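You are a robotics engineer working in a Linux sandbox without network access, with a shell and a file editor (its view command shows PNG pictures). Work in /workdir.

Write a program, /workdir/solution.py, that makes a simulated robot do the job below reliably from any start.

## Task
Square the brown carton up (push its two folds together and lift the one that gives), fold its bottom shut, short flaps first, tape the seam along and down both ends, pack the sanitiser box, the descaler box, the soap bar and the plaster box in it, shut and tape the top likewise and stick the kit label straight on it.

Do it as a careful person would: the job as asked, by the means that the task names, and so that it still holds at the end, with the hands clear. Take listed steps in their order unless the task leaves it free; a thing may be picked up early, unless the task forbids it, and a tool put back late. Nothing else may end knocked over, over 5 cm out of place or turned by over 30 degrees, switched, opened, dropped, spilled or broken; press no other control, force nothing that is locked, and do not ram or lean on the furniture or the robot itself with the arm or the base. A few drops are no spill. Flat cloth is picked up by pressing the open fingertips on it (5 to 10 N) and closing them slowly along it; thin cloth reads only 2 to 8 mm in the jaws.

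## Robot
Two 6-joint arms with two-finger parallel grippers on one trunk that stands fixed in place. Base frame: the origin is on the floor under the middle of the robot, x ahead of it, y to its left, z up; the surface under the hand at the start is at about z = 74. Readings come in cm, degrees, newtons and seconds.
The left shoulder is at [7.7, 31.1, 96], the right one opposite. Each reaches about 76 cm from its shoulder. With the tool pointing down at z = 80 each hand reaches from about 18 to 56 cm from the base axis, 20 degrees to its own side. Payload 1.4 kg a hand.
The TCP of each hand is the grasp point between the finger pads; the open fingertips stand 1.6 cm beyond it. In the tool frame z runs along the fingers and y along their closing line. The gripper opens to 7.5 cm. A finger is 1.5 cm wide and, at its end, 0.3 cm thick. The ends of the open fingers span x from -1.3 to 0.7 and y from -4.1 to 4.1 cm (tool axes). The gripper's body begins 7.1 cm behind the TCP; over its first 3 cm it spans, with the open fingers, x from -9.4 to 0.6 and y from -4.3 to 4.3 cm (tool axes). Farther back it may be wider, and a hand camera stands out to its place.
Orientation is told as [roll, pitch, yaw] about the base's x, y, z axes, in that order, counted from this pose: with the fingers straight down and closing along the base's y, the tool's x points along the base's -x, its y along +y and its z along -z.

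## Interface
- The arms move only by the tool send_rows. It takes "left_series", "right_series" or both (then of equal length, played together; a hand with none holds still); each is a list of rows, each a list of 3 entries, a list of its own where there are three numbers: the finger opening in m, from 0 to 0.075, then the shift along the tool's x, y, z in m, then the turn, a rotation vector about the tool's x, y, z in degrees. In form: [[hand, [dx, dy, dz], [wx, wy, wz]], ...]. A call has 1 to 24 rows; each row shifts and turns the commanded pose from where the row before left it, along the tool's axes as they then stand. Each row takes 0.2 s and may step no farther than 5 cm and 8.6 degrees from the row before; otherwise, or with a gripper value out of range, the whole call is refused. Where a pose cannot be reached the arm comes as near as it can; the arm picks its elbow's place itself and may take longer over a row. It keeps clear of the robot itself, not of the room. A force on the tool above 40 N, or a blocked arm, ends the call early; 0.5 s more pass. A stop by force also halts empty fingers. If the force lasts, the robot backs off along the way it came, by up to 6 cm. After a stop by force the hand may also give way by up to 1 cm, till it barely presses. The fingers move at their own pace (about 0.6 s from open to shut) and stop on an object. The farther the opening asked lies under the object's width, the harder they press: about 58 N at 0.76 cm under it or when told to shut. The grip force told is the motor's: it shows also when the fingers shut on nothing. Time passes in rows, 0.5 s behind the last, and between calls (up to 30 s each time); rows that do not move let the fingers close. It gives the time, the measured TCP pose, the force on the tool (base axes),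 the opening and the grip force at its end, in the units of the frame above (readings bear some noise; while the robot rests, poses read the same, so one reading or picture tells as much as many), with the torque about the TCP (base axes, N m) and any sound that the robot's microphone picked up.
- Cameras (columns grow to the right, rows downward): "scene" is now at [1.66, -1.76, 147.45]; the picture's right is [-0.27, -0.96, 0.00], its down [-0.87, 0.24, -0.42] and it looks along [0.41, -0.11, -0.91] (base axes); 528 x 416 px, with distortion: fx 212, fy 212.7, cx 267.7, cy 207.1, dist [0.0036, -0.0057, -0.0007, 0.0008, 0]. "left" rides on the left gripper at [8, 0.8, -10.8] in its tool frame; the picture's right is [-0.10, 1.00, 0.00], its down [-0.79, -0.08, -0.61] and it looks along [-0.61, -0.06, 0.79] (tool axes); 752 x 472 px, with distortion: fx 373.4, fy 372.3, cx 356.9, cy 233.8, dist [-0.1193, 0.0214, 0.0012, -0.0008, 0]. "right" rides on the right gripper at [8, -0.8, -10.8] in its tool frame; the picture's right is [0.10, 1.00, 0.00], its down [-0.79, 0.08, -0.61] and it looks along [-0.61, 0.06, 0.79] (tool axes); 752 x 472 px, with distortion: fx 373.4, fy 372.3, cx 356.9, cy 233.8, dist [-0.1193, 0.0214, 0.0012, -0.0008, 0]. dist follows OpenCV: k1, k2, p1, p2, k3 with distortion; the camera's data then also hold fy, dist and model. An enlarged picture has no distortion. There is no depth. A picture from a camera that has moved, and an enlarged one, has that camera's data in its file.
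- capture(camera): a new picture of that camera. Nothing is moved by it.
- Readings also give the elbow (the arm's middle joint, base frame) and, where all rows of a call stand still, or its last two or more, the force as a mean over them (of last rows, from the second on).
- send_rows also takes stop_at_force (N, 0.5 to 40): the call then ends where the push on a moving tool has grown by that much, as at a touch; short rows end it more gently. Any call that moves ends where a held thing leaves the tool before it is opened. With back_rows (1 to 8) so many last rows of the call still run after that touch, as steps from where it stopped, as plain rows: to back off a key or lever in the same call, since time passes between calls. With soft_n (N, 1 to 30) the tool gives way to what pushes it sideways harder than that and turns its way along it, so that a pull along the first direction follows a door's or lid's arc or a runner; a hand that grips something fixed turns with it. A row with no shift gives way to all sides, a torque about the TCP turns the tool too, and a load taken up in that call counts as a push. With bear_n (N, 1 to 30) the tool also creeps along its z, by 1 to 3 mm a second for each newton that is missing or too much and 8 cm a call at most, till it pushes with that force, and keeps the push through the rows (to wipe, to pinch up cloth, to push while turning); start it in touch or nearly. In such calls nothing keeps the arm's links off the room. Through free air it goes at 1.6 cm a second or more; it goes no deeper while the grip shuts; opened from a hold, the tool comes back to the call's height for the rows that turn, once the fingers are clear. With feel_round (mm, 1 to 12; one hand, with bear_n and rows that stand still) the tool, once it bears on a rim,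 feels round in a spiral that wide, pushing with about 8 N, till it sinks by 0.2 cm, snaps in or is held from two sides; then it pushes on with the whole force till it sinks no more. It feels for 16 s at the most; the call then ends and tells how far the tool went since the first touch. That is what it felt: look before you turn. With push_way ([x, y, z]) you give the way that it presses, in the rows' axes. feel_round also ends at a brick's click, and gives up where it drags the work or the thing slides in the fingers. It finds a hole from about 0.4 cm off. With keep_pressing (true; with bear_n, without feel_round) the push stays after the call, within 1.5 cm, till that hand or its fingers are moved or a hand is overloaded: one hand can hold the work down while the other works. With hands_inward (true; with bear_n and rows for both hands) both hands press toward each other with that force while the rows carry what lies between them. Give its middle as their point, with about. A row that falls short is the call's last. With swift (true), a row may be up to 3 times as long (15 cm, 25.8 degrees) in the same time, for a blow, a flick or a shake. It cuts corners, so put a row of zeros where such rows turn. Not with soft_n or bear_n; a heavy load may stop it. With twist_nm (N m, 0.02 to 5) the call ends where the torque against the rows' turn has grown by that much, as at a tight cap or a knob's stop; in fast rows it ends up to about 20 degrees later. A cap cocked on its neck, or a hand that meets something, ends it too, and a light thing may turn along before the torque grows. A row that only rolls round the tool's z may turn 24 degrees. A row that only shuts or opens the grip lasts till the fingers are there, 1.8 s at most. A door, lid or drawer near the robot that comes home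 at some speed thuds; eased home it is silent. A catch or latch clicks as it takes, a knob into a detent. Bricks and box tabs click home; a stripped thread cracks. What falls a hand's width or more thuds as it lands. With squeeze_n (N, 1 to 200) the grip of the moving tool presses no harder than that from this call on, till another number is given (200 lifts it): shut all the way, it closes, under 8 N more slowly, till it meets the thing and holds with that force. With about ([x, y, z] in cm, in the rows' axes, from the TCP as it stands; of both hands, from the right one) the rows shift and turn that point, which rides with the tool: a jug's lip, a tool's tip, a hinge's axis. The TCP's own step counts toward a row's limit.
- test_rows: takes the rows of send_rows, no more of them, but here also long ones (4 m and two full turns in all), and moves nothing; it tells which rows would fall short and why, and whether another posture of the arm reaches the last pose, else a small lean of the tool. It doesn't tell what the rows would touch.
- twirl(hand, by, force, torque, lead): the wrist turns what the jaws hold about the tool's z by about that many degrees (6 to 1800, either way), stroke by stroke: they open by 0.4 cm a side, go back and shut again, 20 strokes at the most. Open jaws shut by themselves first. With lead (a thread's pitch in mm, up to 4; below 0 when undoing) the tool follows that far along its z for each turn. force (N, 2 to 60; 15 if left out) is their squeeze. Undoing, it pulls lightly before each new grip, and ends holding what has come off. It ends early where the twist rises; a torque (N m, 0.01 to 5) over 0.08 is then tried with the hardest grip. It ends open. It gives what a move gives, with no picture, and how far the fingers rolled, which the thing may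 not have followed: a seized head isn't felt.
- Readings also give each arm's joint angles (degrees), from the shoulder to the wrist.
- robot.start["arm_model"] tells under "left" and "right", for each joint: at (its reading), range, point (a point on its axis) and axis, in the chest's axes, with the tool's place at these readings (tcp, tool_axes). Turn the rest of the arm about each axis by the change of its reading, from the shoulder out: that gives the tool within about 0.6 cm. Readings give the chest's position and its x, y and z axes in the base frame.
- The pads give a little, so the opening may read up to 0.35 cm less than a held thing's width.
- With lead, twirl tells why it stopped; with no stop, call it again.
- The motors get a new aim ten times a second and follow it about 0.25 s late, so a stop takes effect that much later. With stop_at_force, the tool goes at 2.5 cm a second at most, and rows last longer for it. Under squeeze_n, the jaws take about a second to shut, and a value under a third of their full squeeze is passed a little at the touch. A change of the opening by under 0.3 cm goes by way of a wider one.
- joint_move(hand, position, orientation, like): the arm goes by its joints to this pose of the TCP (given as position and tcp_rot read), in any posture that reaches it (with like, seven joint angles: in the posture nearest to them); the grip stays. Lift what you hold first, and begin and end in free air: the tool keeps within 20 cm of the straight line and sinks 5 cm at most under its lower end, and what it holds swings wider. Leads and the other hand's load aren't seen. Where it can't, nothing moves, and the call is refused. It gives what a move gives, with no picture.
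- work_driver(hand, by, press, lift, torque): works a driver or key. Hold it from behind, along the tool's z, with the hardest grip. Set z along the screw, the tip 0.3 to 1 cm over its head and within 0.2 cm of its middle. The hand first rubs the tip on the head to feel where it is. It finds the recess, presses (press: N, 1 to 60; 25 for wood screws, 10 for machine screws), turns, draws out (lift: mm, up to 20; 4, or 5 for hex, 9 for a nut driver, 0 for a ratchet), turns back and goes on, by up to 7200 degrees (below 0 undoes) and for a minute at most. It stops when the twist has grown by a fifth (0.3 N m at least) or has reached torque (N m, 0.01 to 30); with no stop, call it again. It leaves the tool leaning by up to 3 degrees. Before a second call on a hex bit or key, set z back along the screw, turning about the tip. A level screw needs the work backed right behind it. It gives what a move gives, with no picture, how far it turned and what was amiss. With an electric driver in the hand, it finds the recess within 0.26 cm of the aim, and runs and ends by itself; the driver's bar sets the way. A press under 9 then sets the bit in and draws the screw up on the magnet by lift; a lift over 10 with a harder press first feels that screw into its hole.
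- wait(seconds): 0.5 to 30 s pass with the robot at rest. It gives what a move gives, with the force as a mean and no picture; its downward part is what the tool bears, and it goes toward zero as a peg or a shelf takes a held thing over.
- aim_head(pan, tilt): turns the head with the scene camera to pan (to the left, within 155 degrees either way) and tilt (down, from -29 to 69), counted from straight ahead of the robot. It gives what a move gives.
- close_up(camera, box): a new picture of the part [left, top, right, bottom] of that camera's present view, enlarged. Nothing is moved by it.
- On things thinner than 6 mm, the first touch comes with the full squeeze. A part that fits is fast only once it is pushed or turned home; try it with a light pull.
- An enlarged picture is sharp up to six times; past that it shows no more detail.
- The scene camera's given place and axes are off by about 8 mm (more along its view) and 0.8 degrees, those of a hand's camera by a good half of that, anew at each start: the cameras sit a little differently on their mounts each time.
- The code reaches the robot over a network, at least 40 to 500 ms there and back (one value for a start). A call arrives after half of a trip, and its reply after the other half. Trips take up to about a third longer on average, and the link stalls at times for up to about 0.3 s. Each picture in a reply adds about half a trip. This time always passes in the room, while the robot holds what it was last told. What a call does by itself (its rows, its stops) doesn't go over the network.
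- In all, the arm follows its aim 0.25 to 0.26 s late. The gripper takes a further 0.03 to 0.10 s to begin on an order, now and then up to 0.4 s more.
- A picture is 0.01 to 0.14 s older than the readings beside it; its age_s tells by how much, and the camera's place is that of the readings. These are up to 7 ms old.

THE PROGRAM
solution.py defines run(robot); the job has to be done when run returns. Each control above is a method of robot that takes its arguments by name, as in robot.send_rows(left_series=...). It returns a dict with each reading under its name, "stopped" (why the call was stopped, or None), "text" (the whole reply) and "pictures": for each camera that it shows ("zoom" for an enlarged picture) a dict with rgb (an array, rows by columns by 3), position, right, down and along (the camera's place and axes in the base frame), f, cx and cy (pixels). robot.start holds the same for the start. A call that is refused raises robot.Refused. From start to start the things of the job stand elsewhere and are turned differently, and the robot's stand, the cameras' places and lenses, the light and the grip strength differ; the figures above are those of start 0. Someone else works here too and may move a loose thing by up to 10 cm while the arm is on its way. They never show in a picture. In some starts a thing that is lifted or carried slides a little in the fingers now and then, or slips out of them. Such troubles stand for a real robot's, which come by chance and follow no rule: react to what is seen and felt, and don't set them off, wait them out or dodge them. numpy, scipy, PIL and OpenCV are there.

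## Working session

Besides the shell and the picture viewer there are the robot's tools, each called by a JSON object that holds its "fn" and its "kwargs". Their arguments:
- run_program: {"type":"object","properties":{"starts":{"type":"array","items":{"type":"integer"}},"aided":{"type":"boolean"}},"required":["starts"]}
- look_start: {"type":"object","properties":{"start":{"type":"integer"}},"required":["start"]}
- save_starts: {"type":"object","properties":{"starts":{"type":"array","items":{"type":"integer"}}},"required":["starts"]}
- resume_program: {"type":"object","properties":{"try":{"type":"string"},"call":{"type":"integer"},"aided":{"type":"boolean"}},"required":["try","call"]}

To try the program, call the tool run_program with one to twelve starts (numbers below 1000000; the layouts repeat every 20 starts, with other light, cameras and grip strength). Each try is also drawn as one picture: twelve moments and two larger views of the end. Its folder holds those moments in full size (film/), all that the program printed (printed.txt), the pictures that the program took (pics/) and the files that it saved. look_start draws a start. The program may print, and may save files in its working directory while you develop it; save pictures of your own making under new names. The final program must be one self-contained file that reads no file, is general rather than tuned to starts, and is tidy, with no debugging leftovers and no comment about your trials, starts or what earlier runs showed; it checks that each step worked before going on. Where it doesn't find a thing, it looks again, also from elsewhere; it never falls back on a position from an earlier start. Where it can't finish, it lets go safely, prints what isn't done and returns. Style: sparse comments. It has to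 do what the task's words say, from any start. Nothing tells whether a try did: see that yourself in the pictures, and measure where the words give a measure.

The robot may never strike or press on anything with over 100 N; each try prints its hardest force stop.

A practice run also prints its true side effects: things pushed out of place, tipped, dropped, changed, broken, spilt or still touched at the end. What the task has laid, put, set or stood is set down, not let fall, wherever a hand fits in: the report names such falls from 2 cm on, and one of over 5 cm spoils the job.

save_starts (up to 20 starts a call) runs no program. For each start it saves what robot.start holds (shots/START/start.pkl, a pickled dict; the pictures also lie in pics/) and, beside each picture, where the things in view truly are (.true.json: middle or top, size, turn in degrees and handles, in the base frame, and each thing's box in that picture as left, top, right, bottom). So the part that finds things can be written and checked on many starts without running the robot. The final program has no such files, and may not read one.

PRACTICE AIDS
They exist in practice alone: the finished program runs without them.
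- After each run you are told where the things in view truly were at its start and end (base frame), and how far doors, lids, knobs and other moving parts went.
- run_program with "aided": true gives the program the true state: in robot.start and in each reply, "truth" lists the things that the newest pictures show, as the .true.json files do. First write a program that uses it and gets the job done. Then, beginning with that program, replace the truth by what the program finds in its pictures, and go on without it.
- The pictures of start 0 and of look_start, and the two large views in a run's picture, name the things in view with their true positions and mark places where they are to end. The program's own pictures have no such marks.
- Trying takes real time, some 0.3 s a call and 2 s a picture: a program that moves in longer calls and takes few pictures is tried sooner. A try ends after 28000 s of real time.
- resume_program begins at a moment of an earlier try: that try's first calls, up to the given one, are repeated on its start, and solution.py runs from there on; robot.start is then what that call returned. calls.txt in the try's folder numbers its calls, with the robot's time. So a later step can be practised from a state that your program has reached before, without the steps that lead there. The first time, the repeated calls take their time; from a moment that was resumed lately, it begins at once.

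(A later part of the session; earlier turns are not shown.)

```bash
cd /workdir; cat src/i_tape.py src/j_pack.py src/k_job.py
```

```text
# ---------------------------------------------------------------- taping

class Grasp(namedtuple('Grasp', 'p R')):
    """The tool's pose in the axes of the gun that it holds."""

    WEIGHT = 4.5 * Z

    def lying(self, place, z=0.0, load=0, grip=None):
        return Way(place(0, 0, GUN_HEIGHT + z) + place.R @ self.p, place.R @ self.R, load * self.WEIGHT,
                   load * np.cross(7 * place.u, self.WEIGHT), grip)

    def rolling(self, roller, along, pitch, force=ZERO):
        """The way that has the roller at a point, with the gun pitched down ahead by this angle."""
        axes = frame(np.cross(along, Z), along * cos(pitch) - Z * sin(pitch))
        arm = axes @ (GUN_ROLLER - self.p)
        return Way(roller - arm, axes @ self.R, force + self.WEIGHT,
                   np.cross(arm, force) + np.cross(6 * axes[:, 0], self.WEIGHT))

    def points(self, hand, points):
        """Where points of the gun are, by the hand's readings."""
        return hand.p + (points - self.p) @ self.R @ hand.R.T

    def balls(self):
        balls = np.array([(-3.5, 0, 0, 2), (1, 0, 0, 2), (12.7, 2.6, 0, 5.6), (19, -0.5, 0, 3), (23, -2.5, 0, 2.6)])
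        return np.c_[(balls[:, :3] - self.p) @ self.R, balls[:, 3]]


SHIFTING = Grasp(vec(2, 0, -0.7), lean(X, 10, -X))
TAPING = Grasp(vec(4, 0, -0.7), lean(X, 25, X))


class Taper(Folder):
    """Tapes the seam with the gun in the right hand, while the left one holds the long flaps down."""

    STEEP, SHALLOW, PUSH = 70, 44, 7.5

    def __init__(self, robot):
        super().__init__(robot)
        self.home = None

    def gun_ease(self, place, grasp):
        ways = [grasp.lying(place, z, grip=5) for z in (0, 10 if grasp is TAPING else 6)]
        return self.ease(RIGHT, ways, ('table', 'gun', 'arm'))

    def choose_rest(self):
        """A place for the gun from which it can be taken the right way round for taping."""
        zone = [self.spot.block((-14, 17), (-13, 10), (0, 9))]

        def free(place):
            outline = np.vstack([place.outline((-6.2, 7), (-1.5, 1.5), 3), place.outline((7, 24.6), (-4.6, 8), 3)])
            return min(gaps(np.c_[outline, np.zeros(len(outline))], zone).min(), self.gap(outline, ('gun', 'stand')) - 2,
                       self.inside(place(2, 0)) - 3, 3) - 0.1 * norm(place.o - self.gun.o) - 0.02 * place.yaw
        places = [Place((x, y), yaw) for x in range(26, 51, 3) for y in range(-72, -41, 3) for yaw in range(20, 101, 10)]
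        return max(sorted(places, key=free)[-250:], key=lambda place: 3 * free(place) + min(
            10, self.gun_ease(place, SHIFTING), self.gun_ease(place, TAPING)))

    def take_gun(self, grasp, height):
        gun = self.gun
        self.travel(RIGHT, grasp.lying(gun, 8, grip=5))
        self.confirm('tape gun', find_gun, gun, vec(20, 20, 0))
        self.move(right=grasp.lying(gun, 5))
        self.settle(RIGHT)
        self.move(right=grasp.lying(gun), step=1.5)
        self.settle(RIGHT)
        self.set_grip(RIGHT, 0, squeeze_n=200)
        if not 1.7 < self.right.opening < 2.8:
            raise Trouble("the gun's handle is not in the jaws")
        del self.things['gun']
        self.loads[RIGHT] = grasp.balls()
        self.rescue = lambda: self.put_gun(grasp, gun)
        self.move(right=grasp.lying(gun, height, 1), step=1.5, hold=1)

    def put_gun(self, grasp, place):
        if self.right.opening > 1.2:
            height = np.clip(self.right.goal.p[2] - grasp.lying(place).p[2], 3, 12)
            self.travel(RIGHT, grasp.lying(place, height, 1), ('table',) * int(height < 5), step=2)
            self.move(right=grasp.lying(place, 2, 1), step=1.5)
            self.settle(RIGHT)
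            self.move(right=[grasp.lying(place, 0, 1), grasp.lying(place)], step=0.7, hold=1)
            self.set_grip(RIGHT, 5)
            self.move(right=grasp.lying(place, 8))
        self.rescue, self.loads[RIGHT] = None, self.loads[RIGHT][:0]
        self.keep_gun(place)
        self.park(RIGHT)

    def shift_gun(self, place):
        self.take_gun(SHIFTING, 3)
        self.put_gun(SHIFTING, place)
        if norm(self.see_gun().o - place.o) > 2.5 or abs(wrap(self.gun.yaw - place.yaw)) > 12:
            raise Trouble('the gun does not lie where it should')

    def ready_gun(self):
        self.park()
        if self.gun_ease(self.see_gun(), TAPING) < 4:
            self.home = self.home or self.gun
            self.shift_gun(self.choose_rest())

    def return_gun(self):
        if self.home:
            self.park()
            self.see_gun()
            if norm(self.gun.o - self.home.o) > 2.5 or abs(wrap(self.gun.yaw - self.home.yaw)) > 12:
                self.shift_gun(self.home)

    def hold_flaps(self):
        """Presses both long flaps shut, one finger on each, and gives the way that does so against a push."""
        carton = self.carton

        def fingers(z, force=ZERO, posture=None):
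            a, turn, slant = posture or chosen
            way = Rz(turn) @ carton.u
            return tip(carton(a, 0.4, carton.top + 0.3 + z), lean(way, slant + 1.7 * z, -way), force, 6)
        # The fingertips' pads grip the card only while the fingers lean less than about 40 degrees.
        chosen = max(((a, -20 + 2 * (a + 4.5), slant) for slant in (33, 35, 37, 39) for a in (-4.5, -6, -7.5)),
                     key=lambda posture: min(6, self.ease(LEFT, [fingers(z, ZERO, posture) for z in (0, 3, 8)],
                                                          ('carton', 'arm'))))
        self.travel(LEFT, fingers(8))
        self.confirm_carton()
        self.move(left=fingers(6))
        self.settle(LEFT)
        self.move(left=[fingers(3, -3 * Z), fingers(0, -13 * Z)], step=1, hold=2)
        self.keep(carton.changed(flaps=enumerate([90] * 4)))
        return lambda push: fingers(0, push - 13 * Z)

    def change_hold(self):
        """Takes the left hand out of the gun's way, to the edge of its own flap."""
        carton = self.carton

        def finger(R, z, force=ZERO):
            return tip(carton(1, 5, carton.top + z), R, force, 0)
        R = self.choose(LEFT, [frame(j * carton.u - k * carton.v - Z, -carton.u)
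                               for k, j in ((0.7, 0.45), (0.8, 0.55), (1, 0.7), (1.3, 1))],
                        lambda R: [finger(R, 0), finger(R, 3)], ('carton', 'arm'))
        p, leaning_more = self.left.goal.p, rot(-8 * unit(np.cross(Z, self.left.goal.R[:, 2]))) @ self.left.goal.R
        self.move(left=[Way(p), Way(p + 2 * Z - carton.u, leaning_more), Way(p + 3 * Z + 6 * carton.v)], step=1.5)
        self.move(left=[finger(R, 3), finger(R, 0), finger(R, 0, -13 * Z)], step=1.5)
        return lambda push: finger(R, 0, push - 13 * Z)

    def sight_gun(self):
        """The grasp as it shows: the gun droops in the jaws, which takes its roller to one side."""
        view = self.look(TAPING.points(self.right, GUN_WEB[0]), vec(10, 10, 6))
        tape = view.tint((*TAPE[:2], 0.1, 2, 9)) * np.minimum(view.saturation, 0.7)

        def contrast(grasp):
            return np.mean([sign * view.sample(tape, grasp.points(self.right, GUN_WEB + side * (2.4 - sign * by) * Z))
                            for side in (-1, 1) for sign in (-1, 1) for by in (0.15, 0.4, 0.7)])
        grasp = max((TAPING._replace(R=Ry(droop) @ TAPING.R) for droop in np.arange(-6, 16, 0.25)), key=contrast)
        if contrast(grasp) < 0.06:
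            raise Trouble("the gun's tape does not show where it should")
        return grasp

    def run_tape(self):
        """Rolls a strip up the far wall, along the seam and down the near wall; tells if it sounded unbroken."""
        carton, steep, shallow, push = self.carton, self.STEEP, self.SHALLOW, self.PUSH
        u = carton.u
        self.travel(RIGHT, TAPING.rolling(carton(15.5, 0, carton.top + 2), u, steep), step=2, hold=2)
        grasp, holder = self.sight_gun(), self.hold_flaps()

        def roll(*stations, step=0.6, hold=0):
            self.move(right=[grasp.rolling(carton(a, 0, carton.top + z), u, pitch, along * u + up * Z)
                             for a, z, pitch, along, up in stations],
                      left=[holder(-0.6 * along * u) for *_, along, _ in stations], step=step, hold=hold)
            a, _, z = carton.local(grasp.points(self.right, GUN_ROLLER))
            return a, z - carton.top
        roll((14.5, -3, steep, 0, 0), (13, -4.2, steep, 0, 0), step=1.5, hold=2)
        self.settle(RIGHT)
        self.sounds, far = '', 11.4
        roll((far, -4.2, steep, 0, 0))
        for force in push, push + 2:
            far = np.clip(roll((far, -4.2, steep, -force, 0), step=0.5, hold=3)[0], 9, 13.5)
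            if 'rip' in self.sounds:
                break
        started = 'rip' in self.sounds
        far = min(far, roll((far, -1, steep, -push, 1.2), step=0.4)[0])
        for z in np.arange(-0.4, 4, 0.6):
            a, level = roll((far, z, steep, -2.5, 1), hold=1)
            if a < far - 0.8:
                break
        a, level = roll((min(a, far - 2.2), level, steep, 0, -push), hold=1)
        level = np.clip(roll((min(a - 0.5, far - 5), level, steep, 0, -push), hold=1)[1], -1, 3.5)
        holder = self.change_hold()
        level = np.clip(roll((far - 13, level, 55, 0, -push), (far - 20, level, shallow, 0, -push))[1], -1, 3.5)
        for a in far - np.arange(20.7, 27, 0.6):
            z = roll((a, level, shallow, 0, -3.5), hold=1)[1]
            if z < level - 0.7:
                break
        else:
            raise Trouble('the roller has not come to the near edge')
        near, z = a - 1.2, min(z, level - 1.8)
        near = roll((near, z, shallow, 2, -1), (near, z, shallow, push, 0), hold=2)[0]
        roll((near, level - 6, shallow, push, -1.2), step=0.4, hold=2)
        unbroken = started and 'snap' not in self.sounds
        roll((near, level - 6, shallow + 10, push, -1.2), hold=1)
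        roll((near - 2, level - 5, shallow + 6, 0, 0), (near - 3, 5, 60, 0, 0), step=1)
        return unbroken

    def seam_taped(self):
        """Whether the strip shows on both flaps all along the seam, and on the near wall."""
        fit = CartonFit(self.look(self.carton.middle, vec(13, 13, 8)))
        tail, length, _ = (fit.taped(self.carton, points) for points, _ in self.carton.seam(1))
        return tail[:3].all() and length.sum() >= len(length) - 1

    def tape(self):
        self.ready_gun()
        ranges = {PORT: (30, 90), STARBOARD: (30, 90)}
        self.see_standing(flaps=ranges)
        gun = self.gun
        self.take_gun(TAPING, 12)
        unbroken = self.run_tape()
        self.move(left=[Way(self.left.goal.p), Way(self.left.goal.p + 4 * Z + 7 * self.carton.v)], step=1.5)
        self.park(LEFT)
        self.put_gun(TAPING, gun)
        if min(self.see_carton(flaps=ranges).flaps[[PORT, STARBOARD]]) < 75 or not self.seam_taped():
            raise Trouble('the strip has a gap')
        if not unbroken and self.attempt < 3:
            raise Trouble('the strip may not have stuck to the far wall')


# ---------------------------------------------------------------- packing and labelling

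def on_good(good, shift, slant, up=0.0, grip=None):
    return Way(good(shift, 0, good.floor + good.size[2] - 0.2 + up), lean(good.u, slant, -good.u), grip=grip)


class Packer(Taper):
    """Packs the goods two by two, and sticks the label on."""

    SLOTS = {'sanitiser box': (2.2, 1), 'descaler box': (2.6, -1), 'soap bar': (-5.9, -1), 'plaster box': (-6.1, 1)}

    def packing_grasp(self, good):
        """Each box is held at the end that will be nearer to the carton's middle."""
        return (1.5 - good.size[0] / 2, 10) if self.SLOTS[good.name][0] > 0 else (good.size[0] / 2 - 1.7, 6)

    def good_ease(self, name, good, *grasp):
        return self.ease(name, [on_good(good, *grasp, up, 7) for up in (0, 7)], ('table', 'arm', good.name))

    def ends(self, good):
        return [Good(good.name, good.o, good.yaw + turn, good.floor) for turn in (0, 180)]

    def take_good(self, name, good, *grasp):
        hand = self.hands[name]
        self.travel(name, on_good(good, *grasp, 7, 7))
        self.confirm(good.name, lambda view: find_good(view, good.name, good.floor), good, vec(9, 9, 0))
        self.go(name, on_good(good, *grasp, 3), step=2)
        self.settle(name)
        self.go(name, on_good(good, *grasp), step=1)
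        self.settle(name)
        self.set_grip(name, 0, squeeze_n=20)
        self.go(name, on_good(good, *grasp), hold=2)
        if abs(hand.opening - good.size[1] + 0.1) > 0.5:
            raise Trouble(f'the {good.name} is not in the jaws')
        way = on_good(good, *grasp)
        self.loads[name] = np.array([np.r_[(good.middle + a * good.u - way.p) @ way.R, 2.6] for a in (-2, 2)])
        del self.things[good.name]
        self.rescue = lambda: self.put_good(name, good, *grasp)
        self.go(name, on_good(good, *grasp, 7), step=2)

    def put_good(self, name, good, *grasp):
        if self.hands[name].opening > 3:
            self.travel(name, on_good(good, *grasp, 7))
            self.go(name, on_good(good, *grasp, 2), step=2)
            self.settle(name)
            self.go(name, on_good(good, *grasp, -0.2), step=1, hold=1)
            self.set_grip(name, 7)
            self.go(name, on_good(good, *grasp, 7))
        self.rescue, self.loads[name] = None, self.loads[name][:0]
        self.keep_good(good)
        self.park(name)

    def packable(self, good):
        return max(self.good_ease(RIGHT, end, *self.packing_grasp(end)) for end in self.ends(good))

    def plan_relay(self, good):
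        """How a hand best sets a box down nearer to where the right one can take it for packing."""
        def free(place):
            outline = place.outline((-4.5, 4.5), (-4.2, 4.2), 0.5)
            return min(self.room(outline, (good.name,)), self.inside(outline), 3)
        table = [Good(good.name, (x, y), yaw, 0) for x in range(22, 48, 3) for y in range(-46, 12, 3)
                 for yaw in range(-60, 91, 30)]
        places = [(min(4 * gap, self.packable(place)), place) for place in table for gap in [free(place)] if gap > 0.5]
        places += [(self.packable(place), place) for old in self.board if old.name not in self.things
                   for place in [Good(good.name, old.o, old.yaw, BOARD)]]
        places = sorted(((min(worth, 9) - 0.04 * norm(place.o - good.o), place) for worth, place in places),
                        key=lambda pair: -pair[0])
        best = (-np.inf, None)
        for name in HANDS:
            grasps = [(min(9, self.good_ease(name, end, 0, slant)) - 0.04 * abs(slant), end, slant)
                      for slant in range(-40, 41, 10) for end in self.ends(good)]
            for taking, end, slant in sorted(grasps, key=lambda grasp: -grasp[0])[:3]:
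                for worth, place in places:
                    if taking < 0 or min(taking, worth) <= best[0]:
                        break
                    for turned in self.ends(place):
                        putting = self.good_ease(name, turned, 0, slant)
                        if putting > 1 and min(taking, worth, putting) > best[0]:
                            best = (min(taking, worth, putting), (name, end, turned, slant))
        return best

    def bring_near(self, good):
        for _ in range(2):
            ease = self.packable(good)
            worth, relay = self.plan_relay(good) if ease < 5 else (ease, None)
            if worth < ease + 2:
                break
            name, end, place, slant = relay
            self.take_good(name, end, 0, slant)
            self.put_good(name, place, 0, slant)
            good = self.see_good(good.name, place.floor)
        return good

    def packed(self, name):
        """Whether a box shows in the carton."""
        carton = self.carton
        view = self.look(carton.middle, vec(13, 13, 5))
        mouth = view.cover([cuboid(carton(0, 0, carton.rim), carton.R, vec(9.7, 6.7, 0))])
        return any(area > 6 for area, _ in view.blobs(view.tint(GOODS[name][0]) * mouth, TABLE + 3, 2.6))

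    def pack(self, name):
        carton = self.see_standing()
        if name not in self.things and self.packed(name):
            return
        good = self.bring_near(self.see_good(name, self.goods[name].floor))
        shift, slant = self.packing_grasp(good)
        good = max(self.ends(good), key=lambda end: self.good_ease(RIGHT, end, shift, slant))
        a, row = self.SLOTS[name]
        entry = min(a, -2.5 - shift)

        def inside(a, aside, up):
            box = Good(name, carton(a, 3.1 * row * aside), carton.yaw, 0.8 + 0.4 * aside + up)
            way, tilt = on_good(box, shift, slant), rot((13 if a > 0 else 12) * row * aside * carton.u)
            return Way(box.middle + tilt @ (way.p - box.middle), tilt @ way.R)
        self.take_good(RIGHT, good, shift, slant)
        self.travel(RIGHT, inside(entry, 0, 20))
        self.confirm_carton()
        self.move(right=inside(entry, 0, 17), step=2)
        self.settle(RIGHT)
        self.move(right=[inside(entry, 0, 7), inside(entry, 1, 4.3)], step=1)
        self.settle(RIGHT)
        self.move(right=[inside(entry, 1, 1), inside(a, 1, 1)], step=1, hold=1)
        self.move(right=inside(a, 1, -0.3), step=0.7, hold=1)
        self.rescue, self.loads[RIGHT] = None, self.loads[RIGHT][:0]
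        self.set_grip(RIGHT, good.size[1] + 1.2)
        self.move(right=[inside(a, 1, 4.3), inside(entry, 0, 7)], step=1)
        self.move(right=inside(entry, 0, 19), step=2)
        self.park()
        self.see_carton()
        if not self.packed(name):
            raise Trouble(f'the {name} does not show in the carton')

    def stick_label(self):
        """The left hand lays the label beside the seam, and the right one presses it on."""
        carton = self.see_standing()
        feeder, row = self.see_label(), -3.6

        def pinch(place, a, b, z, pitch, side, grip=None):
            return tip(place(a, b, z), frame(place.u * cos(pitch) - Z * sin(pitch), side * place.v), grip=grip)
        pitch, side = self.choose(LEFT, list(itertools.product((20, 26, 32, 40), (1, -1))), lambda option: [
            pinch(feeder, -9, 0, LABEL_HEIGHT, *option, 3), pinch(feeder, -3.2, 0, LABEL_HEIGHT, *option),
            pinch(carton, -3.2, row, carton.top + 1, option[0] + 8, option[1])], ('feeder', 'carton', 'arm'))
        self.travel(LEFT, pinch(feeder, -9, 0, LABEL_HEIGHT, pitch, side, 3), hold=1)
        self.settle(LEFT)
        self.move(left=pinch(feeder, -3.2, 0, LABEL_HEIGHT, pitch, side), step=1)
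        self.settle(LEFT)
        self.set_grip(LEFT, 0, squeeze_n=200)
        self.move(left=[pinch(feeder, a, 0, LABEL_HEIGHT + z, pitch, side)
                        for a, z in ((-3.4, 1), (-4, 2.5), (-5, 4.5), (-7, 7.5))], step=0.7)

        def laying(a, z):
            return pinch(carton, a, row, carton.top + z, pitch + 8, side)

        def arc(angle):
            return laying(4.5 - 7.7 * cos(angle), 7.7 * sin(angle))
        self.travel(LEFT, laying(-3.2, 8.4))
        self.settle(LEFT)
        self.confirm_carton()
        self.move(left=raised(arc(35), 1.5), step=1.5)
        self.settle(LEFT)
        self.move(left=[arc(angle) for angle in (35, 25, 15, 7)], step=0.5, hold=1)

        def finger(R, a, b, z, force=0.0):
            return tip(carton(a, row + b, carton.top + z), R, -force * Z, 0)

        def dab(a, b):
            self.move(right=[finger(R, a, b, 1.5), finger(R, a, b, 0), finger(R, a, b, 0, 5.5)], step=1, hold=2)

        def lift(by):
            self.move(right=[Way(self.right.goal.p), Way(self.right.goal.p + by * Z)], step=1.5)
        R = self.choose(RIGHT, [frame(k * carton.v + j * carton.u - Z, x) for k in (0.3, 0.6, 1) for j in (-0.3, 0, 0.3)
                                for x in (-carton.u, carton.u, -carton.v)],
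                        lambda R: [finger(R, a, 0, z) for a in (3, 0) for z in (0, 4)], ('carton',))
        self.travel(RIGHT, finger(R, 2.5, 0, 4))
        self.settle(RIGHT)
        dab(2.5, 0)
        lift(1.5)
        dab(0, 0)
        self.set_grip(LEFT, 0.8)
        self.move(left=laying(-6, 1.2), step=0.5, hold=1)
        self.move(left=laying(-12, 5), step=1)
        self.park(LEFT)
        for spot in (-2, 0), (-3.7, 2), (-3.7, -2), (0, -2), (3.7, -2), (3.7, 2), (0, 2):
            lift(1.5)
            dab(*spot)
        lift(5)
        self.park()
        self.see_carton()


# ---------------------------------------------------------------- the job

def plan(job):
    """The parts of the job in their order, each with its steps."""
    shut = [(job.start_near_flap,), (job.shut_short_flaps,), (job.bend_long_flap, LEFT), (job.bend_long_flap, RIGHT)]
    return ([('find the things', [(job.survey,), (job.choose_spot,)]),
             ('square the carton up', [(job.crack,), (job.open_up,), (job.stand,), (job.true_up,)]),
             ('fold the bottom shut', shut), ('tape the bottom', [(job.tape,)]),
             ('turn the carton over', [(job.turn_over,), (job.splay,)])]
            + [(f'pack the {name}', [(job.pack, name)]) for name in GOODS]
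            + [('fold the top shut', shut), ('tape the top', [(job.tape,)]),
               ('stick the label on', [(job.stick_label,)]), ('put the tape gun back', [(job.return_gun,)])])


def run(robot):
    job = Packer(robot)
    parts = plan(job)
    try:
        while parts:
            for step in parts[0][1]:
                job.insist(*step)
            del parts[0]
        print('The carton is packed, taped and labelled.')
    except Trouble as trouble:
        with contextlib.suppress(Trouble):
            job.insist(job.return_gun, tries=1)
            del parts[-1]
        print(f"Stopped: {trouble}. Not done: {', '.join(words for words, _ in parts)}.")
```

```bash
cd /workdir; ls runs | tail -14; cat dev/dbg.py; cat dev/hook.py
```

```text
105_start6
106_start0
106_start10
106_start15
106_start6
106_start8
107_start0
107_start10
107_start3
107_start6
108_start6
109_start0
110_start10
111_start0
# development only: runs src/*.py with logging, step marks and resume
import json, glob, pickle, os, sys, types, copy, time, traceback, numpy as np, cv2
import warnings; warnings.simplefilter("ignore",UserWarning)
np.set_printoptions(precision=1,suppress=True,linewidth=220)
def load(src='/workdir/src'):
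    S=types.ModuleType('sol'); sys.modules['sol']=S
    for f in sorted(glob.glob(src+'/*.py')): exec(compile(open(f).read(),f,'exec'),S.__dict__)
    return S
def names(truth): return {t['name'].replace('brown carton','').strip() or 'C':t for t in truth or []}
def carton_error(S,c,T):
    "mean offset of the true hinges in the carton's place, yaw error, true corner, true flaps by side"
    pan=c.panels(); n=len(pan)//4; H=[pan[n*k+1][0]+pan[n*k+1][1]/2 for k in range(4)]; d=[]; F=[None]*4; dy=[]
    for k,t in T.items():
        if 'flap' not in k: continue
        p=np.array(t['pivot'])
        if (p-c.middle)@c.axes[:,2]<0: continue
        long='front' in k or 'back' in k
        s=min((1,3) if long else (0,2),key=lambda s:S.norm(p-H[s])); d.append(c.R.T@(p-H[s])); F[s]=round(t['now'])
        if long: dy.append(S.wrap(S.bearing(t['axis'])-c.yaw,180))
    lw=T.get('left wall',{}).get('now'); bw=T.get('back wall',{}).get('now'); lw=lw if lw is not None else None if bw is None else 180-bw
    return (np.mean(d,0) if d else np.full(3,np.nan)),(np.mean(dy) if dy else np.nan),lw,F
def true_pose(S,T):
    import dbg_old
    try: c,R=dbg_old.pose(T); return f'C{c} {S.wrap(S.bearing(R[:,0]),180):.0f} up{R[:,1].round(1)}'
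    except Exception: return ''
def run(robot,last=99,verbose=(),hook=None):
    S=load(); log=open('log.txt','w'); looks=open('looks.pkl','wb'); G=types.SimpleNamespace(n=0,step='',T={},clock=0,k=0,i=0,settled=[])
    def P(*a): print(*a,file=log,flush=True)
    S.print=lambda *a:(P('!!',*a),print(*a)); S.P=P; S.G=G
    def wrap(cls,name):
        def deco(f):
            old=getattr(cls,name); new=lambda s,*a,**k:f(old,s,*a,**k); new.__name__=name; setattr(cls,name,new)
        return deco
    @wrap(S.Body,'call')
    def _(old,s,c,**k):
        r=old(s,c,**k); G.n+=1; G.clock=r.get('clock',G.clock)
        if r.get('truth') is not None: G.T=names(r['truth'])
        for l in r.get('text','').split('\n'):
            if l.startswith('heard') or 'short' in l: P('   ',G.n,l[:150])
        return r
    @wrap(S.Body,'play')
    def _(old,s,plans,**o):
        try: return old(s,plans,**o)
        finally:
            if s.reply.get('stopped') and 'stop_at_force' not in o: P('   STOP',G.n,s.reply['stopped'][:90])
            if G.step in verbose or s.reply.get('stopped') and 'stop_at_force' not in o:
                for n,pl in plans.items():
                    h=s.hands[n]; w=pl[-1][0]; c=s.carton.local if s.carton and s.carton.stance!='lying' else (lambda p:p)
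                    P('  ',G.n,n[0].upper(),c(w.p),'err',c(h.p)-c(w.p),S.rotvec(h.R@w.R.T).round(),'F',h.force.round(),'o',h.opening,'ld',round(S.norm(h.command[0]-h.told[0]),1),
                      *([' '.join(''.join(w[0] for w in k.split())+'=%.0f'%t['now'] for k,t in G.T.items() if 'now' in t and abs(t['now'])>4),true_pose(S,G.T)] if n==list(plans)[0] and s.carton else []))
    @wrap(S.Body,'settle')
    def _(old,s,*n,**k):
        e=lambda:[round(10*S.norm(s.hands[m].p-s.hands[m].goal.p)) for m in n]; a=e(); old(s,*n,**k); G.settled+=[f'{m[0]}{x}>{y}' for m,x,y in zip(n,a,e())]
    @wrap(S.Watcher,'look')
    def _(old,s,c,h):
        v=old(s,c,h); p=dict(v.picture); p['rgb']=cv2.imencode('.png',p['rgb'])[1]; G.k+=1
        pickle.dump(dict(k=G.k,n=G.n,i=G.i,step=G.step,by=sys._getframe(2).f_code.co_name,pic=p,mount=s.mount,white=s.white,clear=np.packbits(v.clear>0),T=G.T,carton=s.carton,
                         hands={n:(h.p,h.R,h.opening) for n,h in s.hands.items()}),looks); looks.flush()
        return v
    def tell(s,c,tag):
        d,dy,lw,F=carton_error(S,c,G.T)
        P(f'   {tag}#{G.k} {c.stance[:3]}',c.values.round().astype(int),f'm={s.match:.2f}',*(['err',d,round(dy,1) if dy==dy else '',lw,F] if G.T else []))
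    for name,tag in ('see_flat','flat'),('see_carton','see'),('refit','refit'):
        @wrap(S.Watcher,name)
        def _(old,s,*a,tag=tag,**k):
            c=old(s,*a,**k); tell(s,c,tag); return c
    @wrap(S.Watcher,'seek')
    def _(old,s,what,*a,**k):
        f=old(s,what,*a,**k); key={'tape gun':'red tape gun','label':'kit label'}.get(what,what); t=G.T.get(key)
        if what!='flat carton': P(f'   {what}#{G.k}',f.o[:2],round(f.yaw),*(['err',(np.array(t.get('handles',[t['centre']])[0])-f.o)[:2],round(S.wrap(t['yaw']+90*(what=='label')-f.yaw,180))] if t else []))
        return f
    @wrap(S.Watcher,'calibrate')
    def _(old,s):
        try: old(s)
        finally: P('   cal',s.mount,s.left.arm.offsets,s.right.arm.offsets)
    @wrap(S.Folder,'press')
    def _(old,s,name,flap,*a,**k):
        try: return old(s,name,flap,*a,**k)
        finally: h=s.hands[name]; P('   press',name[0],round(flap.angle(h.fingertip)),'r',round(S.norm(np.cross(h.fingertip-flap.hinge,flap.along)),1),'side',round((h.fingertip-flap.hinge)@flap.along,1),'lean',round(np.degrees(np.arccos(-h.R[2,2]))),'f',round(S.norm(h.goal.force),1),*carton_error(S,s.carton,G.T))
    if hook: hook(S,G,P,wrap)
    job=S.Packer(robot); first=0; r=robot.start; states={}
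    if r['clock']>0:
        found=[(f,st) for f in sorted(glob.glob('/workdir/runs/*/states.pkl'),reverse=True)[:40] for key,st in pickle.load(open(f,'rb')).items()
               if abs(key[0]-r['clock'])<20 and (np.allclose(key[1],r['left_position']+r['right_position'],atol=4) if 'left_position' in r else True)]
        f,(first,G.n,d)=min(found,key=lambda x:abs(x[1][2]['clock']-r['clock'])+3*sum(S.norm(h.told[0]-r[n+'_position']) for n,h in x[1][2]['hands'].items())); job.__dict__.update(d); P('resumed',f,first)
        for h in job.hands.values(): h.adrift=True; h.joints=r[h.name+'_joint angles']
    if callable(last): last=last(first)
    G.first=first
    steps=[s for _,part in S.plan(job) for s in part]
    for G.i,step in list(enumerate(steps))[first:last+1]:
        G.step=step[0].__name__; P('==',G.i,G.step,*step[1:],'call',G.n,'t',round(G.clock)); t0=time.time()
        try: job.insist(*step)
        except S.Trouble as t: P('GAVE UP',t); break
        except Exception: P(traceback.format_exc()); return
        if G.settled: P('   settle',*G.settled); G.settled=[]
        job.call('wait',seconds=.5)
        d={k:v for k,v in job.__dict__.items() if k not in('robot','reply','rescue')}; d['clock']=G.clock
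        w=d['whole']=copy.copy(d['whole']); w.__dict__={k:v for k,v in w.__dict__.items() if k in('size','f','centre','eye','R')}
        states[(G.clock,tuple(job.left.p)+tuple(job.right.p))]=pickle.loads(pickle.dumps((G.i+1,G.n,d))); pickle.dump(states,open('states.pkl','wb'))
    P('== end call',G.n,'t',round(G.clock))
    if hasattr(G,'after'): G.after(job)
def read_looks(S,run):
    f=open(glob.glob(f'/workdir/runs/{run}'+('' if run.endswith('/') else '*/')+'looks.pkl')[0],'rb'); out=[]
    while True:
        try: L=pickle.load(f)
        except EOFError: return out
        out.append(L)
def view_of(S,L):
    p=dict(L['pic']); p['rgb']=cv2.imdecode(p['rgb'],1); v=S.View(p,L['mount'],L['white'])
    v.clear=np.unpackbits(L['clear'])[:v.light.size].reshape(v.light.shape).astype(np.float32); return v
import numpy as np
def hook(S,G,P,wrap):
    def gun(s,grasp,tag):
        t=G.T.get('red tape gun')
        if not t: return P('   gun',tag,'unseen')
        est=grasp.points(s.right,np.array([[0,0,0],[9.4,1.7,0]])); c=s.carton
        d=[c.R.T@(np.array(p)-e) for p,e in zip((t['handles'][0],t['centre']),est)]
        P('   gun',tag,'err handle',d[0],'centre',d[1],'roller b',round(d[0][1]+(d[1][1]-d[0][1])*23.3/9.4,1),t['yaw'],t['tilt'])
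    @wrap(S.Taper,'sight_gun')
    def _(old,s):
        g=G.grasp=old(s); gun(s,g,f'#{G.k} droop {S.rotvec(g.R@S.TAPING.R.T)[1]:.1f}'); return g
    @wrap(S.Taper,'seam_taped')
    def _(old,s):
        r=old(s); P(f'   taped#{G.k}',r); return r
    @wrap(S.Body,'move')
    def _(old,s,*a,**k):
        import sys
        old(s,*a,**k)
        if sys._getframe(2).f_code.co_name=='roll' and getattr(S,'ROLL',1):
            import dbg
            c=s.carton; h=s.right; g=G.grasp; goal=h.goal.p+(S.GUN_ROLLER-g.p)@g.R@h.goal.R.T; t=G.T.get('red tape gun'); tb=''
            if t: a0,a1=c.local(t['handles'][0]),c.local(t['centre']); tb=round(a0[1]+(a1[1]-a0[1])*23.3/9.4,1)
            P('    roll',c.local(goal)[::2]-(0,c.top),'is',c.local(g.points(h,S.GUN_ROLLER))-(0,0,c.top),'b',tb,'F',(h.force@c.R)[::2].round(),'C',dbg.carton_error(S,c,G.T)[0][:2],'L',c.local(s.left.fingertip)[:2],(s.left.force@c.R)[::2].round())
```

{"fn": "resume_program", "kwargs": {"try": "107_start0", "call": 287, "aided": true}}

```text
start 0: the program ran to its end; ended at 1148 s after 203 calls; force stops 0; side effects: none; picture: runs/112_start0/film.png
truly, at the start (base frame, cm): brown carton middle [42.5, -13.9, 74.2], turned -89.0 degrees; sanitiser box middle [44.4, 17.3, 76.6], turned -95.0 degrees; brown carton inside top [38.1, -14.0, 81.3], turned -89.0 degrees; descaler box middle [43.9, 5.3, 76.3], turned -90.0 degrees; soap bar middle [36.0, 17.7, 76.1], turned -95.0 degrees; plaster box middle [35.5, 5.7, 76.2], turned -90.0 degrees; kit label middle [56.8, 11.8, 81.5], turned -113.0 degrees; brown carton left bottom flap middle [34.2, -11.1, 74.8], turned to 0.0 degrees (shut 90.0, open 0.0); brown carton front bottom flap middle [33.9, -14.1, 74.2], turned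 to 0.0 degrees (shut 90.0, open 0.0); brown carton left wall middle [42.5, -10.9, 74.8], turned to 2.0 degrees (shut 90.0, open 0.0); brown carton back bottom flap middle [34.2, -28.1, 75.1], turned to 0.0 degrees (shut 90.0, open 0.0); brown carton back wall middle [42.8, -27.9, 75.1], turned to 178.0 degrees (shut 90.0, open 0.0); brown carton left top flap middle [50.7, -10.8, 74.8], turned to 0.0 degrees (shut 90.0, open 0.0); brown carton front top flap middle [51.2, -13.8, 74.2], turned to 0.0 degrees (shut 90.0, open 0.0); brown carton back top flap middle [51.4, -27.8, 75.1], turned to 0.0 degrees (shut 90.0, open 0.0); stores board middle [40.0, 11.5, 74.4], turned -93.0 degrees
truly, at the end (base frame, cm): brown carton middle [39.2, -24.9, 86.1], turned -26.0 degrees; sanitiser box middle [44.4, 17.3, 76.6], turned -95.0 degrees; brown carton inside top [42.3, -18.4, 90.6], turned -26.0 degrees; descaler box middle [43.9, 5.3, 76.3], turned -90.0 degrees; soap bar middle [36.0, 17.7, 76.1], turned -95.0 degrees; plaster box middle [35.5, 5.7, 76.2], turned -90.0 degrees; kit label middle [56.8, 11.8, 81.5], turned -113.0 degrees; brown carton front bottom flap middle [40.8, -21.7, 91.2], turned to 90.1 degrees (shut 90.0, open 0.0); brown carton left bottom flap middle [36.4, -15.7, 90.8], turned to 89.8 degrees (shut 90.0, open 0.0); brown carton front top flap middle [39.3, -24.8, 77.5], turned to 1.8 degrees (shut 90.0, open 0.0); red tape gun middle [49.2, -51.1, 76.9], turned 37.0 degrees; brown carton left wall middle [33.3, -14.1, 86.1], turned to 88.8 degrees (shut 90.0, open 0.0); brown carton back bottom flap middle [44.1, -15.3, 91.2], turned to 89.5 degrees (shut 90.0, open 0.0); brown carton right wall middle [51.6, -22.8, 86.1], turned to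 88.8 degrees (shut 90.0, open 0.0); brown carton left top flap middle [33.3, -14.1, 77.9], turned to 0.0 degrees (shut 90.0, open 0.0); brown carton right top flap middle [51.6, -22.9, 77.9], turned to -0.0 degrees (shut 90.0, open 0.0)
truly, parts that move: brown carton left bottom flap turns from 90 (shut) to 0 (open) degrees: 0 at the start, 0 to 90 on the way, 89.8 at the end; brown carton front bottom flap turns from 90 (shut) to 0 (open) degrees: 0 at the start, 0 to 90.3 on the way, 90.1 at the end; brown carton left wall turns from 90 (shut) to 0 (open) degrees: 2 at the start, 2 to 88.9 on the way, 88.8 at the end; brown carton back bottom flap turns from 90 (shut) to 0 (open) degrees: 0 at the start, 0 to 90.3 on the way, 89.5 at the end; brown carton back wall turns from 90 (shut) to 0 (open) degrees: 178 at the start, 91.1 to 178 on the way, 91.2 at the end; brown carton left top flap turns from 90 (shut) to 0 (open) degrees: 0 at the start, 0 to 0 on the way, 0 at the end; brown carton front top flap turns from 90 (shut) to 0 (open) degrees: 0 at the start, -1.1 to 1.8 on the way, 1.8 at the end; brown carton back top flap turns from 90 (shut) to 0 (open) degrees: 0 at the start, -0.3 to 1.8 on the way, -0.3 at the end
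tape, try 1: the strip may not have stuck to the far wall
tape, try 2: a move was stopped: stopped in row 8 (left hand): the arm was blocked (hand on something outside); the commanded pose is now the measured one
tape, try 3: a move was stopped: stopped in row 2 (left hand): the arm was blocked (hand on something outside); the commanded pose is now the measured one
```

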